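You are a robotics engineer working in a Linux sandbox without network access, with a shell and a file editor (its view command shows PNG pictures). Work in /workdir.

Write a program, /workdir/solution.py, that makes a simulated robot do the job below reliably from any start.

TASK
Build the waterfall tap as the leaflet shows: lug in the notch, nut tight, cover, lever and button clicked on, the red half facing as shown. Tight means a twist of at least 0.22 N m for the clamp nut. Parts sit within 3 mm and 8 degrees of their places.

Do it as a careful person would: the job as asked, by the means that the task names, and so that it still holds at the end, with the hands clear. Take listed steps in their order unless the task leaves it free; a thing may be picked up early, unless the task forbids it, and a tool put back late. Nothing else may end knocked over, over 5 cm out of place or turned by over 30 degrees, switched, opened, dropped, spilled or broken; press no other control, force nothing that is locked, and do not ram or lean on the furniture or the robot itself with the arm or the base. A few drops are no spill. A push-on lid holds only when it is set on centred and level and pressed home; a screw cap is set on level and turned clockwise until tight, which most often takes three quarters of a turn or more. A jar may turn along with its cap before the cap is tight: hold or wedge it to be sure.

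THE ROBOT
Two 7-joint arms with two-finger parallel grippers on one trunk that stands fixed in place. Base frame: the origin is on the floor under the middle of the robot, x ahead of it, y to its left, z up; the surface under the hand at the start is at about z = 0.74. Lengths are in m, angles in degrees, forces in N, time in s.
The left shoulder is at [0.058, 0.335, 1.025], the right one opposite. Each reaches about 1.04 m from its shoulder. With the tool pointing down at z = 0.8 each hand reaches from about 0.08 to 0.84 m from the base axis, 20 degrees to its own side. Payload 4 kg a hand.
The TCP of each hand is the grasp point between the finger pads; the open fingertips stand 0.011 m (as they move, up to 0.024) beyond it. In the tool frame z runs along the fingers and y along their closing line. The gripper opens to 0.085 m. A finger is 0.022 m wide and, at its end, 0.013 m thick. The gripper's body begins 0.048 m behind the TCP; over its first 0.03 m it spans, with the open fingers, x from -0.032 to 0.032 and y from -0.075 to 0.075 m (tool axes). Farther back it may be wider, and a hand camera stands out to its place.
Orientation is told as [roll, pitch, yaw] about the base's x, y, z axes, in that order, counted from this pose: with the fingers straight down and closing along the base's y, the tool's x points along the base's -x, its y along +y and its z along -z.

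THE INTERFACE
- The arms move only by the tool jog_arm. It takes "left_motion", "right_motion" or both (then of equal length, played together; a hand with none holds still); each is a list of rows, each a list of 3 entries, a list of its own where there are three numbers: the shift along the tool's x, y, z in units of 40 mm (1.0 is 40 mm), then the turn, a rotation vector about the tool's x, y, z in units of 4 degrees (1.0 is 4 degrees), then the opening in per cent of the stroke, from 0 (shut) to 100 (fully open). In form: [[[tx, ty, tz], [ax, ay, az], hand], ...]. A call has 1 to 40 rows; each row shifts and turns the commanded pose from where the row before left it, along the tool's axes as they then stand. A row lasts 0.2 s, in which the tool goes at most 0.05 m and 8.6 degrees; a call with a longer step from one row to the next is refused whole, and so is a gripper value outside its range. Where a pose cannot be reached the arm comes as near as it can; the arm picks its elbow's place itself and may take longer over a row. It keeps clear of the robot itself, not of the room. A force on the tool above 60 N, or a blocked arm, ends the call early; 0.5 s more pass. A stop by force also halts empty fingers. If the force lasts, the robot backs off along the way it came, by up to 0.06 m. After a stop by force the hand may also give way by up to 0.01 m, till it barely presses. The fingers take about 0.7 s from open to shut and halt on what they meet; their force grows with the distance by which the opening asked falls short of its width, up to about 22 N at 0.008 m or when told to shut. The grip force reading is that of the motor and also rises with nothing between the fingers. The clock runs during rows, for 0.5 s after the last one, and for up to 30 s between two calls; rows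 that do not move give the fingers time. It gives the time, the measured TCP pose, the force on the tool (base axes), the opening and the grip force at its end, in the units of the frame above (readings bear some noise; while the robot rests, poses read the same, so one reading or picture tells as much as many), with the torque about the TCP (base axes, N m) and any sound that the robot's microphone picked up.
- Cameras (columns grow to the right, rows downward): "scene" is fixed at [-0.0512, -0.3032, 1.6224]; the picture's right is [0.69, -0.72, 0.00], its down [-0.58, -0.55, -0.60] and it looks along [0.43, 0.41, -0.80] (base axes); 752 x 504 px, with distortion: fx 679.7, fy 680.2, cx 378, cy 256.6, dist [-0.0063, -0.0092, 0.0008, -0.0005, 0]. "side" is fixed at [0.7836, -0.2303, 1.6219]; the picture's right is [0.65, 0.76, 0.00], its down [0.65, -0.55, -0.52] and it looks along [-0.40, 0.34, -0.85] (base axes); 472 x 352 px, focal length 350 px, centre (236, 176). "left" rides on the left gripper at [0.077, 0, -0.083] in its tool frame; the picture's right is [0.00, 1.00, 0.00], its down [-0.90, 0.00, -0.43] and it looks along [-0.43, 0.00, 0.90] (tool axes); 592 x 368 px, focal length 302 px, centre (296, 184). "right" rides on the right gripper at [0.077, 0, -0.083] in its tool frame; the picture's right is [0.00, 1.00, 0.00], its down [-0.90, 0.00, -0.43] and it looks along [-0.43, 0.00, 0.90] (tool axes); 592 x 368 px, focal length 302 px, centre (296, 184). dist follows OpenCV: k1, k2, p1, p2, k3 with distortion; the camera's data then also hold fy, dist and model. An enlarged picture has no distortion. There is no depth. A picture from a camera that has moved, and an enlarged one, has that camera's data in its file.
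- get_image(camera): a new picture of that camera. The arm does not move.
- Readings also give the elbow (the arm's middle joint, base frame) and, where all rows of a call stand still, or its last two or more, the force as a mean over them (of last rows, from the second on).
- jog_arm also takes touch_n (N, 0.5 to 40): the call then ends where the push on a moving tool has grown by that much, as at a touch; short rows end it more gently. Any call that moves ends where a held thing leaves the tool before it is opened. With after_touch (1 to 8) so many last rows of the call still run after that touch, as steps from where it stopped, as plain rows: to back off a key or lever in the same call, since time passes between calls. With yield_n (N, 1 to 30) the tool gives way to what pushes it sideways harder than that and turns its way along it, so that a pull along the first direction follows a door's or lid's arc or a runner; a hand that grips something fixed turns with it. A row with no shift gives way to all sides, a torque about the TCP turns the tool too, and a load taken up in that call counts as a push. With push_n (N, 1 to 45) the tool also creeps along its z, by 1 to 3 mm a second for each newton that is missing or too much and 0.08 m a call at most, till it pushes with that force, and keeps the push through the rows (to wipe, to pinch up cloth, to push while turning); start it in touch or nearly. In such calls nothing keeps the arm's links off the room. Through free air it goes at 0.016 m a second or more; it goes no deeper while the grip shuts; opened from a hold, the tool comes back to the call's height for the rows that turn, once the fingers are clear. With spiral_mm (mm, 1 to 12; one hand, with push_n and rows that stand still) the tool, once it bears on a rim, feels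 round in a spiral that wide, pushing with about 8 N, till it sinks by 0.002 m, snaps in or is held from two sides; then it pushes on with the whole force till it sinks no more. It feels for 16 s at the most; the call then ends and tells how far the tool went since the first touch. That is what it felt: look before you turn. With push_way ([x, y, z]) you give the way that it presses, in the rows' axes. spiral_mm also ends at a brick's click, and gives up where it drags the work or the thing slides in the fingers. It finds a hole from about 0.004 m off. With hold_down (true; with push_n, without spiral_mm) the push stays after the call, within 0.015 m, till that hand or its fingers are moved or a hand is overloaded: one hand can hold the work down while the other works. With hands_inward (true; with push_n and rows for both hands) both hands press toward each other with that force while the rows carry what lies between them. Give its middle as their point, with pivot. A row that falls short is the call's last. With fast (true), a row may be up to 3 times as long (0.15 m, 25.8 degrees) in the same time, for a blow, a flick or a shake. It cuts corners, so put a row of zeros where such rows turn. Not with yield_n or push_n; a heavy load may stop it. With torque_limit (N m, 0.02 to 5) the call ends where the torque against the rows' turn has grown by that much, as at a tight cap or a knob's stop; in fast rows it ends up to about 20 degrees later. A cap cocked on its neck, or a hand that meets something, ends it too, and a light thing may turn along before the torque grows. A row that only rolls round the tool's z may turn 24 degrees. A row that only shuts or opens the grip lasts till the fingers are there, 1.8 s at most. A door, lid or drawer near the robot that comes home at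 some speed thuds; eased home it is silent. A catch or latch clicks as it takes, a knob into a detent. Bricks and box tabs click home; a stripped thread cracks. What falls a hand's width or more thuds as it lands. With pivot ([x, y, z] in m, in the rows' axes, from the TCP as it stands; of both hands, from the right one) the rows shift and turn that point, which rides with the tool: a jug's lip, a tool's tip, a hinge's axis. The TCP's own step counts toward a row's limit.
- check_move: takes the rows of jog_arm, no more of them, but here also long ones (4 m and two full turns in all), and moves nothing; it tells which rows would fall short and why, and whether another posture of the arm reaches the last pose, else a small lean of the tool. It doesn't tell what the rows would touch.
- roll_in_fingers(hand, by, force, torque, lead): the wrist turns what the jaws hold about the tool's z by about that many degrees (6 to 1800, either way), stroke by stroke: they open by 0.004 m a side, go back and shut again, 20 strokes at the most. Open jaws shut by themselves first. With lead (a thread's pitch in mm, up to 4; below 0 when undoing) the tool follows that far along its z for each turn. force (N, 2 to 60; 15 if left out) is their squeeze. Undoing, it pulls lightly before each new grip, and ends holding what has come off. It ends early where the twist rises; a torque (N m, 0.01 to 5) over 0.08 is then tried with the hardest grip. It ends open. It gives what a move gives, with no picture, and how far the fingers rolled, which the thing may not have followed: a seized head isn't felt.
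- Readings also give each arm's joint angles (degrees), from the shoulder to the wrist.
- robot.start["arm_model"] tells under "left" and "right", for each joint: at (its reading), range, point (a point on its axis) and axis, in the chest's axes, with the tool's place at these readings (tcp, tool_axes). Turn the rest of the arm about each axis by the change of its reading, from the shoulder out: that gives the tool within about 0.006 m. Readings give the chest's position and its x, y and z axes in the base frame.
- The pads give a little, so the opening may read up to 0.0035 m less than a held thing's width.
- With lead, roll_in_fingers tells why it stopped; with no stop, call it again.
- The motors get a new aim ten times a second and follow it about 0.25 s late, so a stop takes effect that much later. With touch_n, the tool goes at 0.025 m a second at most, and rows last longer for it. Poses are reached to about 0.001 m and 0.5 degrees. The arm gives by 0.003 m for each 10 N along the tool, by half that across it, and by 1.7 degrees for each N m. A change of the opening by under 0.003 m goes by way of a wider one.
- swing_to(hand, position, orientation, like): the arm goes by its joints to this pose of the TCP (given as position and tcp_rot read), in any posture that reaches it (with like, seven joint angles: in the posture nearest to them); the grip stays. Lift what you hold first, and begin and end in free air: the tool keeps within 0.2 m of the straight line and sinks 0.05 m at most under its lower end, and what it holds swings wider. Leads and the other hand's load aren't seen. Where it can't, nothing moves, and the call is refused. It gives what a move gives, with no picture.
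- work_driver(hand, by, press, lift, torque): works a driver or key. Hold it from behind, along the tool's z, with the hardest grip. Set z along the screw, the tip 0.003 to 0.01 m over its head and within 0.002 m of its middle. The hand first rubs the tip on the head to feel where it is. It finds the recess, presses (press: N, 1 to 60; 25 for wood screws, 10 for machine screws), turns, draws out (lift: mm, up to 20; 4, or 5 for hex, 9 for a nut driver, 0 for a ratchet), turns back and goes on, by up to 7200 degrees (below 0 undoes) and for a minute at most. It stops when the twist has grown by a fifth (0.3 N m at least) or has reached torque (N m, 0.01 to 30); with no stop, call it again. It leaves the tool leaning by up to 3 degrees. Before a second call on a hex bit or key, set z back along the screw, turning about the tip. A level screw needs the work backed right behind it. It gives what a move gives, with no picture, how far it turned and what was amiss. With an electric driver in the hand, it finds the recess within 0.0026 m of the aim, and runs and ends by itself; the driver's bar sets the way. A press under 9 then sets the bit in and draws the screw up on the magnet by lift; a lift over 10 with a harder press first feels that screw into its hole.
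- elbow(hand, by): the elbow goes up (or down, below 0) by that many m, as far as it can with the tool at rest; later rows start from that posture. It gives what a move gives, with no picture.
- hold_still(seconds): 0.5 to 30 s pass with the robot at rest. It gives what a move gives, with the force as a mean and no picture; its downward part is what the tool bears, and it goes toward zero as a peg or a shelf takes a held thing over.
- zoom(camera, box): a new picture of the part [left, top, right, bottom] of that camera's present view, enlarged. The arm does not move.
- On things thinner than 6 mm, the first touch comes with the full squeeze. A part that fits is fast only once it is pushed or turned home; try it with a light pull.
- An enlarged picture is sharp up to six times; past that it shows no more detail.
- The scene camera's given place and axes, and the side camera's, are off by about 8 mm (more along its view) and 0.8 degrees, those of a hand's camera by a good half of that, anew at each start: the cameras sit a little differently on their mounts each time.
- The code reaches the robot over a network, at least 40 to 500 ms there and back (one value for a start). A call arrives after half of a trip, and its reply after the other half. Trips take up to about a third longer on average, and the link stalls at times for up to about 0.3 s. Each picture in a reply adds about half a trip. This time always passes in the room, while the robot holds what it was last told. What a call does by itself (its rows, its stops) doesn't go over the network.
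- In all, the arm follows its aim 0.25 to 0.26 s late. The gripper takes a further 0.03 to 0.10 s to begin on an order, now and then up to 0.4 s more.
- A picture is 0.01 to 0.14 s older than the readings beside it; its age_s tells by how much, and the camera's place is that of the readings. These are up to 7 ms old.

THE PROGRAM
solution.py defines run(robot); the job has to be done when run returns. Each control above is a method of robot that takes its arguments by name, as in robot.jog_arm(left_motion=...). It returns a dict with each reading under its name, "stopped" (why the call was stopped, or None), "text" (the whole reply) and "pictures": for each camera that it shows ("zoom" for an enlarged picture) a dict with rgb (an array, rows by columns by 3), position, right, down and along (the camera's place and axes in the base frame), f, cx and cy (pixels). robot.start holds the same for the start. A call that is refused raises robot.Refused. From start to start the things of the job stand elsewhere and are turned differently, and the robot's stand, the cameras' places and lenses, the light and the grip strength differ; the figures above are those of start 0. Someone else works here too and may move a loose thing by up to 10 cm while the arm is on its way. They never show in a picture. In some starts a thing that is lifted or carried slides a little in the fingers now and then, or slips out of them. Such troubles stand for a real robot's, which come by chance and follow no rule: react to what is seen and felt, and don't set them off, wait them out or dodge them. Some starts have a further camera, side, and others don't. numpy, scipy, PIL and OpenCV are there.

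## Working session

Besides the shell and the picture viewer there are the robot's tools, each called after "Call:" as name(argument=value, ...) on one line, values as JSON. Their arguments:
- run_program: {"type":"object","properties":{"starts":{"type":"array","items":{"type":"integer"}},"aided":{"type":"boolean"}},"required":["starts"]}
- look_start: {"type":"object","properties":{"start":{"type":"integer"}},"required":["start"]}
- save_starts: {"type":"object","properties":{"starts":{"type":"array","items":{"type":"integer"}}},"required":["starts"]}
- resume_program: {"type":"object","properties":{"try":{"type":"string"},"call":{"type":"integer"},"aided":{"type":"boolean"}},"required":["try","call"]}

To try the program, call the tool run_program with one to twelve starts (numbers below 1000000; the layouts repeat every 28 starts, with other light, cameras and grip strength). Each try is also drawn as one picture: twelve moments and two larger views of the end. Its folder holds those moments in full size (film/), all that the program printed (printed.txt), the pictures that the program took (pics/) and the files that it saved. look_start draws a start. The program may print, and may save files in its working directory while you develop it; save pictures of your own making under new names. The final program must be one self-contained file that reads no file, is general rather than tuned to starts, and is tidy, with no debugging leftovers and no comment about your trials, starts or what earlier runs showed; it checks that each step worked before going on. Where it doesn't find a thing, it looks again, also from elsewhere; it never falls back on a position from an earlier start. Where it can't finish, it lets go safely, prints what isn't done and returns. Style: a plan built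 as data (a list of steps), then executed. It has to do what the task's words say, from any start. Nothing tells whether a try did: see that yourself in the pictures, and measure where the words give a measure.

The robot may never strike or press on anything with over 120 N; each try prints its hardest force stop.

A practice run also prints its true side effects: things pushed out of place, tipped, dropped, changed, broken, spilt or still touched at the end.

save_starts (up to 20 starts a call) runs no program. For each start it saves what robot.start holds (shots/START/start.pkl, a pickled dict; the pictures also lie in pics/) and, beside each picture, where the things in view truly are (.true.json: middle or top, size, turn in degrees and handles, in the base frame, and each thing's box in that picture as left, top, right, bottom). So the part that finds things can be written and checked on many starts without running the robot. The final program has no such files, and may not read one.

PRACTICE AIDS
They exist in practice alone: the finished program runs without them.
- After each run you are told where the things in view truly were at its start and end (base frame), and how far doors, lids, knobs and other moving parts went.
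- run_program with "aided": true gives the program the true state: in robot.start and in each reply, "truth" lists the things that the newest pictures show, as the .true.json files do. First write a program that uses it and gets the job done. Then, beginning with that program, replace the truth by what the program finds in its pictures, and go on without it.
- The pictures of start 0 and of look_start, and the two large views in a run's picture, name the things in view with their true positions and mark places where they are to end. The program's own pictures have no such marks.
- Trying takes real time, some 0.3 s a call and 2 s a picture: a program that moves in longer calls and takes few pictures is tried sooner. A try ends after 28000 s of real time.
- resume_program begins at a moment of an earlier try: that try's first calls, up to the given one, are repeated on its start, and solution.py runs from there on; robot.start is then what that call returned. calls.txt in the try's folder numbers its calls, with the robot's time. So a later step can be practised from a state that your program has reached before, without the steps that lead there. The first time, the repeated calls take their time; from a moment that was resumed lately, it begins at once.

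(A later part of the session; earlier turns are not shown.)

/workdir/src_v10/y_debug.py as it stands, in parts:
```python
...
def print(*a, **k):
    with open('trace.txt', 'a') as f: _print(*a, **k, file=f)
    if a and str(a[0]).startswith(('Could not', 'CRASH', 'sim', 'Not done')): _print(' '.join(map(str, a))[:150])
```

Call:
run_program(starts=[218,219,220,221,222,223,224,225,226,227,228,229], aided=false)

```text
start 218: the program ran to its end; ended at 853 s after 367 calls; force stops 0; side effects: none; picture: runs/052_start218/film.png
truly, at the start (base frame, m): flow comb middle [0.319, -0.214, 0.753], turned -159.0 degrees; tap cartridge middle [0.235, -0.013, 0.775], turned 172.0 degrees; pop-up rod middle [0.31, 0.033, 0.79], turned -103.0 degrees; clamp nut middle [0.363, 0.154, 0.748], turned -14.0 degrees; dome cover middle [0.432, -0.188, 0.753], turned 73.0 degrees; mixer lever middle [0.409, -0.007, 0.752], turned -19.0 degrees; red and blue index button middle [0.487, -0.124, 0.747], turned 143.0 degrees; rod stand middle [0.31, 0.034, 0.756], turned -103.0 degrees; leaflet middle [0.722, -0.016, 0.873], turned -98.0 degrees
truly, at the end (base frame, m): flow comb middle [0.33, -0.08, 0.815], turned -90.0 degrees; tap cartridge middle [0.403, -0.08, 0.851], turned -91.0 degrees; pop-up rod middle [0.446, -0.08, 0.8], turned 151.0 degrees; clamp nut middle [0.405, -0.08, 0.853], turned -118.0 degrees; dome cover middle [0.405, -0.08, 0.857], turned 88.0 degrees; mixer lever middle [0.383, -0.08, 0.885], turned -90.0 degrees; red and blue index button middle [0.405, -0.08, 0.899], turned -91.0 degrees; rod stand middle [0.309, 0.034, 0.756], turned -103.0 degrees

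start 219: the program ran to its end; ended at 1278 s after 437 calls; force stops 0; side effects: none; picture: runs/052_start219/film.png
truly, at the start (base frame, m): flow comb middle [0.506, 0.204, 0.753], turned 175.0 degrees; tap cartridge middle [0.686, -0.029, 0.775], turned 103.0 degrees; pop-up rod middle [0.566, 0.277, 0.79], turned -71.0 degrees; clamp nut middle [0.525, 0.105, 0.748], turned -143.0 degrees; dome cover middle [0.435, -0.026, 0.753], turned 30.0 degrees; mixer lever middle [0.493, -0.134, 0.752], turned 179.0 degrees; red and blue index button middle [0.56, -0.211, 0.747], turned 70.0 degrees; rod stand middle [0.565, 0.278, 0.756], turned -71.0 degrees
truly, at the end (base frame, m): flow comb middle [0.48, 0.02, 0.815], turned 90.0 degrees; tap cartridge middle [0.553, 0.02, 0.851], turned -90.0 degrees; pop-up rod middle [0.596, 0.02, 0.8], turned -11.0 degrees; clamp nut middle [0.555, 0.02, 0.853], turned 90.0 degrees; dome cover middle [0.555, 0.02, 0.857], turned 173.0 degrees; mixer lever middle [0.533, 0.02, 0.885], turned -90.0 degrees; red and blue index button middle [0.555, 0.02, 0.899], turned -90.0 degrees; rod stand middle [0.566, 0.278, 0.756], turned -71.0 degrees
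Could not click the cover on: stopped in row 8 (left hand): the held thing left the tool; the commanded pose is now the measured one

start 220: the program ran to its end; ended at 1007 s after 390 calls; force stops 0; side effects: none; picture: runs/052_start220/film.png
truly, at the start (base frame, m): flow comb middle [0.38, 0.18, 0.753], turned -158.0 degrees; tap cartridge middle [0.35, -0.017, 0.775], turned 106.0 degrees; pop-up rod middle [0.456, 0.071, 0.79], turned -55.0 degrees; clamp nut middle [0.443, 0.206, 0.748], turned -59.0 degrees; dome cover middle [0.529, -0.202, 0.753], turned 6.0 degrees; mixer lever middle [0.443, -0.259, 0.752], turned 147.0 degrees; red and blue index button middle [0.354, -0.201, 0.747], turned -1.0 degrees; rod stand middle [0.454, 0.072, 0.756], turned -55.0 degrees; leaflet middle [0.728, -0.046, 0.873], turned -80.0 degrees
truly, at the end (base frame, m): flow comb middle [0.379, -0.08, 0.815], turned 90.0 degrees; tap cartridge middle [0.454, -0.08, 0.851], turned -90.0 degrees; pop-up rod middle [0.497, -0.08, 0.8], turned -160.0 degrees; clamp nut middle [0.455, -0.08, 0.853], turned 16.0 degrees; dome cover middle [0.455, -0.08, 0.857], turned 36.0 degrees; mixer lever middle [0.433, -0.08, 0.885], turned -90.0 degrees; red and blue index button middle [0.455, -0.08, 0.899], turned -90.0 degrees; rod stand middle [0.454, 0.072, 0.756], turned -55.0 degrees

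start 221: the program ran to its end; ended at 881 s after 370 calls; force stops 0; side effects: none; picture: runs/052_start221/film.png
truly, at the start (base frame, m): flow comb middle [0.325, 0.123, 0.753], turned 101.0 degrees; tap cartridge middle [0.346, 0.23, 0.775], turned -98.0 degrees; pop-up rod middle [0.467, 0.025, 0.79], turned -105.0 degrees; clamp nut middle [0.421, 0.12, 0.748], turned 42.0 degrees; dome cover middle [0.328, 0.015, 0.753], turned -46.0 degrees; mixer lever middle [0.487, -0.339, 0.752], turned 67.0 degrees; red and blue index button middle [0.564, -0.242, 0.747], turned -53.0 degrees; leaflet middle [0.638, 0.005, 0.873], turned -93.0 degrees; rod stand middle [0.467, 0.026, 0.756], turned -105.0 degrees
truly, at the end (base frame, m): flow comb middle [0.38, -0.08, 0.815], turned 90.0 degrees; tap cartridge middle [0.454, -0.08, 0.851], turned -90.0 degrees; pop-up rod middle [0.497, -0.08, 0.8], turned 150.0 degrees; clamp nut middle [0.455, -0.08, 0.853], turned 113.0 degrees; dome cover middle [0.455, -0.08, 0.857], turned -76.0 degrees; mixer lever middle [0.433, -0.08, 0.885], turned -90.0 degrees; red and blue index button middle [0.455, -0.08, 0.899], turned -90.0 degrees; rod stand middle [0.467, 0.026, 0.756], turned -105.0 degrees

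start 222: the program ran to its end; ended at 1052 s after 402 calls; force stops 0; side effects: none; picture: runs/052_start222/film.png
truly, at the start (base frame, m): flow comb middle [0.571, 0.122, 0.753], turned -154.0 degrees; tap cartridge middle [0.465, 0.243, 0.775], turned 43.0 degrees; pop-up rod middle [0.384, 0.123, 0.79], turned -64.0 degrees; clamp nut middle [0.347, -0.073, 0.748], turned -89.0 degrees; dome cover middle [0.432, -0.173, 0.753], turned -107.0 degrees; mixer lever middle [0.601, -0.169, 0.752], turned 169.0 degrees; red and blue index button middle [0.398, 0.038, 0.747], turned -54.0 degrees; rod stand middle [0.383, 0.124, 0.756], turned -64.0 degrees
truly, at the end (base frame, m): flow comb middle [0.38, -0.03, 0.815], turned 90.0 degrees; tap cartridge middle [0.453, -0.03, 0.851], turned -90.0 degrees; pop-up rod middle [0.497, -0.03, 0.8], turned -168.0 degrees; clamp nut middle [0.455, -0.03, 0.853], turned -115.0 degrees; dome cover middle [0.455, -0.03, 0.857], turned 13.0 degrees; mixer lever middle [0.433, -0.03, 0.885], turned -90.0 degrees; red and blue index button middle [0.455, -0.03, 0.899], turned -89.0 degrees; rod stand middle [0.383, 0.124, 0.756], turned -64.0 degrees

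start 223: the program ran to its end; ended at 997 s after 374 calls; force stops 0; side effects: none; picture: runs/052_start223/film.png
truly, at the start (base frame, m): flow comb middle [0.556, 0.063, 0.753], turned 66.0 degrees; tap cartridge middle [0.547, -0.008, 0.775], turned 19.0 degrees; pop-up rod middle [0.522, 0.143, 0.79], turned -121.0 degrees; clamp nut middle [0.609, -0.139, 0.748], turned -162.0 degrees; dome cover middle [0.37, -0.188, 0.753], turned 164.0 degrees; mixer lever middle [0.522, -0.286, 0.752], turned -8.0 degrees; red and blue index button middle [0.357, -0.129, 0.747], turned -179.0 degrees; rod stand middle [0.522, 0.145, 0.756], turned -121.0 degrees
truly, at the end (base frame, m): flow comb middle [0.43, -0.131, 0.815], turned 90.0 degrees; tap cartridge middle [0.504, -0.131, 0.851], turned -88.0 degrees; pop-up rod middle [0.547, -0.13, 0.8], turned 134.0 degrees; clamp nut middle [0.505, -0.13, 0.853], turned -116.0 degrees; dome cover middle [0.505, -0.13, 0.857], turned -137.0 degrees; mixer lever middle [0.483, -0.131, 0.885], turned -89.0 degrees; red and blue index button middle [0.505, -0.13, 0.899], turned -90.0 degrees; rod stand middle [0.522, 0.145, 0.756], turned -121.0 degrees

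start 224: the program ran to its end; ended at 967 s after 369 calls; force stops 0; side effects: none; picture: runs/052_start224/film.png
truly, at the start (base frame, m): flow comb middle [0.295, 0.2, 0.753], turned 92.0 degrees; tap cartridge middle [0.467, 0.247, 0.775], turned -143.0 degrees; pop-up rod middle [0.356, 0.142, 0.79], turned -96.0 degrees; clamp nut middle [0.461, 0.133, 0.748], turned 142.0 degrees; dome cover middle [0.345, -0.045, 0.753], turned -2.0 degrees; mixer lever middle [0.366, -0.18, 0.752], turned -74.0 degrees; red and blue index button middle [0.589, -0.237, 0.747], turned 7.0 degrees; rod stand middle [0.356, 0.143, 0.756], turned -96.0 degrees; leaflet middle [0.719, 0.07, 0.873], turned -96.0 degrees
truly, at the end (base frame, m): flow comb middle [0.38, 0.02, 0.815], turned 89.0 degrees; tap cartridge middle [0.454, 0.02, 0.851], turned -91.0 degrees; pop-up rod middle [0.497, 0.02, 0.8], turned -7.0 degrees; clamp nut middle [0.455, 0.02, 0.853], turned 124.0 degrees; dome cover middle [0.455, 0.02, 0.857], turned 88.0 degrees; mixer lever middle [0.433, 0.02, 0.885], turned -90.0 degrees; red and blue index button middle [0.455, 0.02, 0.899], turned -90.0 degrees; rod stand middle [0.356, 0.143, 0.756], turned -96.0 degrees

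start 225: the program ran to its end; ended at 2262 s after 862 calls; force stops 0; side effects: none; picture: runs/052_start225/film.png
truly, at the start (base frame, m): flow comb middle [0.454, 0.184, 0.753], turned -122.0 degrees; tap cartridge middle [0.358, 0.172, 0.775], turned -72.0 degrees; pop-up rod middle [0.549, 0.177, 0.79], turned -104.0 degrees; clamp nut middle [0.43, 0.114, 0.748], turned 6.0 degrees; dome cover middle [0.523, -0.148, 0.753], turned -103.0 degrees; mixer lever middle [0.384, -0.165, 0.752], turned 101.0 degrees; red and blue index button middle [0.462, -0.073, 0.747], turned 63.0 degrees; rod stand middle [0.549, 0.179, 0.756], turned -104.0 degrees; leaflet middle [0.76, 0.135, 0.873], turned -77.0 degrees
truly, at the end (base frame, m): flow comb middle [0.38, 0.019, 0.815], turned -90.0 degrees; tap cartridge middle [0.453, 0.019, 0.851], turned -94.0 degrees; pop-up rod middle [0.497, 0.02, 0.8], turned 0.0 degrees; clamp nut middle [0.455, 0.02, 0.853], turned 11.0 degrees; dome cover middle [0.455, 0.02, 0.857], turned -133.0 degrees; mixer lever middle [0.433, 0.019, 0.885], turned -90.0 degrees; red and blue index button middle [0.455, 0.019, 0.899], turned -90.0 degrees; rod stand middle [0.548, 0.179, 0.756], turned -104.0 degrees
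Could not set the cartridge in, lug in the notch: stopped in row 7 (left hand): the held thing left the tool; the commanded pose is now the measured one
Could not set the cartridge in, lug in the notch: stopped in row 7 (left hand): the held thing left the tool; the commanded pose is now the measured one
Could not set the cartridge in, lug in the notch: stopped in row 10 (left hand): the held thing left the tool; the commanded pose is now the measured one
Could not set the cartridge in, lug in the notch: the cartridge has slipped
Could not set the nut on: stopped in row 8 (right hand): the held thing left the tool; the commanded pose is now the measured one
Could not click the lever on: stopped in row 8 (right hand): the held thing left the tool; the commanded pose is now the measured one

start 226: the program ran to its end; ended at 1331 s after 486 calls; force stops 0; side effects: none; picture: runs/052_start226/film.png
truly, at the start (base frame, m): flow comb middle [0.523, 0.096, 0.753], turned 20.0 degrees; tap cartridge middle [0.639, -0.076, 0.775], turned 74.0 degrees; pop-up rod middle [0.425, 0.127, 0.79], turned -95.0 degrees; clamp nut middle [0.664, 0.222, 0.748], turned -82.0 degrees; dome cover middle [0.447, -0.066, 0.753], turned -172.0 degrees; mixer lever middle [0.54, -0.064, 0.752], turned -152.0 degrees; red and blue index button middle [0.38, -0.039, 0.747], turned -78.0 degrees; rod stand middle [0.425, 0.128, 0.756], turned -95.0 degrees
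truly, at the end (base frame, m): flow comb middle [0.43, 0.02, 0.815], turned -89.0 degrees; tap cartridge middle [0.503, 0.02, 0.851], turned -91.0 degrees; pop-up rod middle [0.547, 0.02, 0.8], turned 166.0 degrees; clamp nut middle [0.505, 0.02, 0.853], turned -17.0 degrees; dome cover middle [0.505, 0.02, 0.857], turned -68.0 degrees; mixer lever middle [0.483, 0.021, 0.885], turned -92.0 degrees; red and blue index button middle [0.505, 0.02, 0.899], turned -90.0 degrees; rod stand middle [0.425, 0.128, 0.756], turned -95.0 degrees
Could not set the cartridge in, lug in the notch: stopped in row 8 (right hand): the held thing left the tool; the commanded pose is now the measured one

start 227: the program ran to its end; ended at 1212 s after 455 calls; force stops 0; side effects: none; picture: runs/052_start227/film.png
truly, at the start (base frame, m): flow comb middle [0.511, 0.281, 0.753], turned 79.0 degrees; tap cartridge middle [0.287, -0.094, 0.775], turned -87.0 degrees; pop-up rod middle [0.318, 0.062, 0.79], turned -90.0 degrees; clamp nut middle [0.374, 0.143, 0.748], turned 65.0 degrees; dome cover middle [0.52, -0.272, 0.753], turned 160.0 degrees; mixer lever middle [0.473, 0.099, 0.752], turned -77.0 degrees; red and blue index button middle [0.294, -0.182, 0.747], turned -72.0 degrees; leaflet middle [0.665, 0.084, 0.873], turned -95.0 degrees; rod stand middle [0.317, 0.063, 0.756], turned -90.0 degrees
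truly, at the end (base frame, m): flow comb middle [0.329, -0.03, 0.815], turned 90.0 degrees; tap cartridge middle [0.403, -0.03, 0.851], turned -88.0 degrees; pop-up rod middle [0.447, -0.03, 0.8], turned 166.0 degrees; clamp nut middle [0.405, -0.03, 0.853], turned 137.0 degrees; dome cover middle [0.405, -0.03, 0.857], turned 164.0 degrees; mixer lever middle [0.383, -0.029, 0.885], turned -91.0 degrees; red and blue index button middle [0.405, -0.03, 0.899], turned -90.0 degrees; rod stand middle [0.318, 0.063, 0.756], turned -90.0 degrees
Could not click the cover on: stopped in row 7 (right hand): the held thing left the tool; the commanded pose is now the measured one
Could not click the lever on: stopped in row 7 (right hand): the held thing left the tool; the commanded pose is now the measured one

start 228: the program ran to its end; ended at 1169 s after 471 calls; force stops 0; side effects: none; picture: runs/052_start228/film.png
truly, at the start (base frame, m): flow comb middle [0.504, 0.114, 0.753], turned 106.0 degrees; tap cartridge middle [0.337, -0.251, 0.775], turned -144.0 degrees; pop-up rod middle [0.453, 0.193, 0.79], turned -120.0 degrees; clamp nut middle [0.329, 0.072, 0.748], turned -159.0 degrees; dome cover middle [0.36, -0.167, 0.753], turned -118.0 degrees; mixer lever middle [0.53, -0.252, 0.752], turned -145.0 degrees; red and blue index button middle [0.336, 0.169, 0.747], turned 45.0 degrees; rod stand middle [0.453, 0.195, 0.756], turned -120.0 degrees; leaflet middle [0.712, 0.072, 0.873], turned -84.0 degrees
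truly, at the end (base frame, m): flow comb middle [0.33, -0.03, 0.815], turned 90.0 degrees; tap cartridge middle [0.403, -0.03, 0.851], turned -94.0 degrees; pop-up rod middle [0.447, -0.03, 0.8], turned -32.0 degrees; clamp nut middle [0.405, -0.03, 0.853], turned 111.0 degrees; dome cover middle [0.405, -0.03, 0.857], turned 0.0 degrees; mixer lever middle [0.383, -0.029, 0.885], turned -93.0 degrees; red and blue index button middle [0.405, -0.03, 0.899], turned -90.0 degrees; rod stand middle [0.453, 0.194, 0.756], turned -120.0 degrees
Could not click the button in: stopped in row 24 (left hand): the held thing left the tool; the commanded pose is now the measured one

start 229: the program ran to its end; ended at 1395 s after 581 calls; force stops 0; side effects: none; picture: runs/052_start229/film.png
truly, at the start (base frame, m): flow comb middle [0.442, 0.205, 0.753], turned -121.0 degrees; tap cartridge middle [0.409, 0.133, 0.775], turned 15.0 degrees; pop-up rod middle [0.335, 0.117, 0.79], turned -114.0 degrees; clamp nut middle [0.339, 0.274, 0.748], turned 59.0 degrees; dome cover middle [0.367, -0.185, 0.753], turned 10.0 degrees; mixer lever middle [0.448, -0.287, 0.752], turned -51.0 degrees; red and blue index button middle [0.394, -0.095, 0.747], turned -58.0 degrees; rod stand middle [0.335, 0.119, 0.756], turned -114.0 degrees; leaflet middle [0.734, 0.147, 0.873], turned -99.0 degrees
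truly, at the end (base frame, m): flow comb middle [0.33, 0.02, 0.815], turned -90.0 degrees; tap cartridge middle [0.403, 0.02, 0.851], turned -89.0 degrees; pop-up rod middle [0.447, 0.02, 0.8], turned 142.0 degrees; clamp nut middle [0.405, 0.02, 0.853], turned -59.0 degrees; dome cover middle [0.405, 0.02, 0.857], turned -1.0 degrees; mixer lever middle [0.383, 0.02, 0.885], turned -91.0 degrees; red and blue index button middle [0.405, 0.02, 0.899], turned -88.0 degrees; rod stand middle [0.335, 0.119, 0.756], turned -114.0 degrees
Could not click the cover on: the fingers missed the cover
Could not click the cover on: stopped in row 12 (right hand): the held thing left the tool; the commanded pose is now the measured one
Could not click the lever on: stopped in row 13 (right hand): the held thing left the tool; the commanded pose is now the measured one
```

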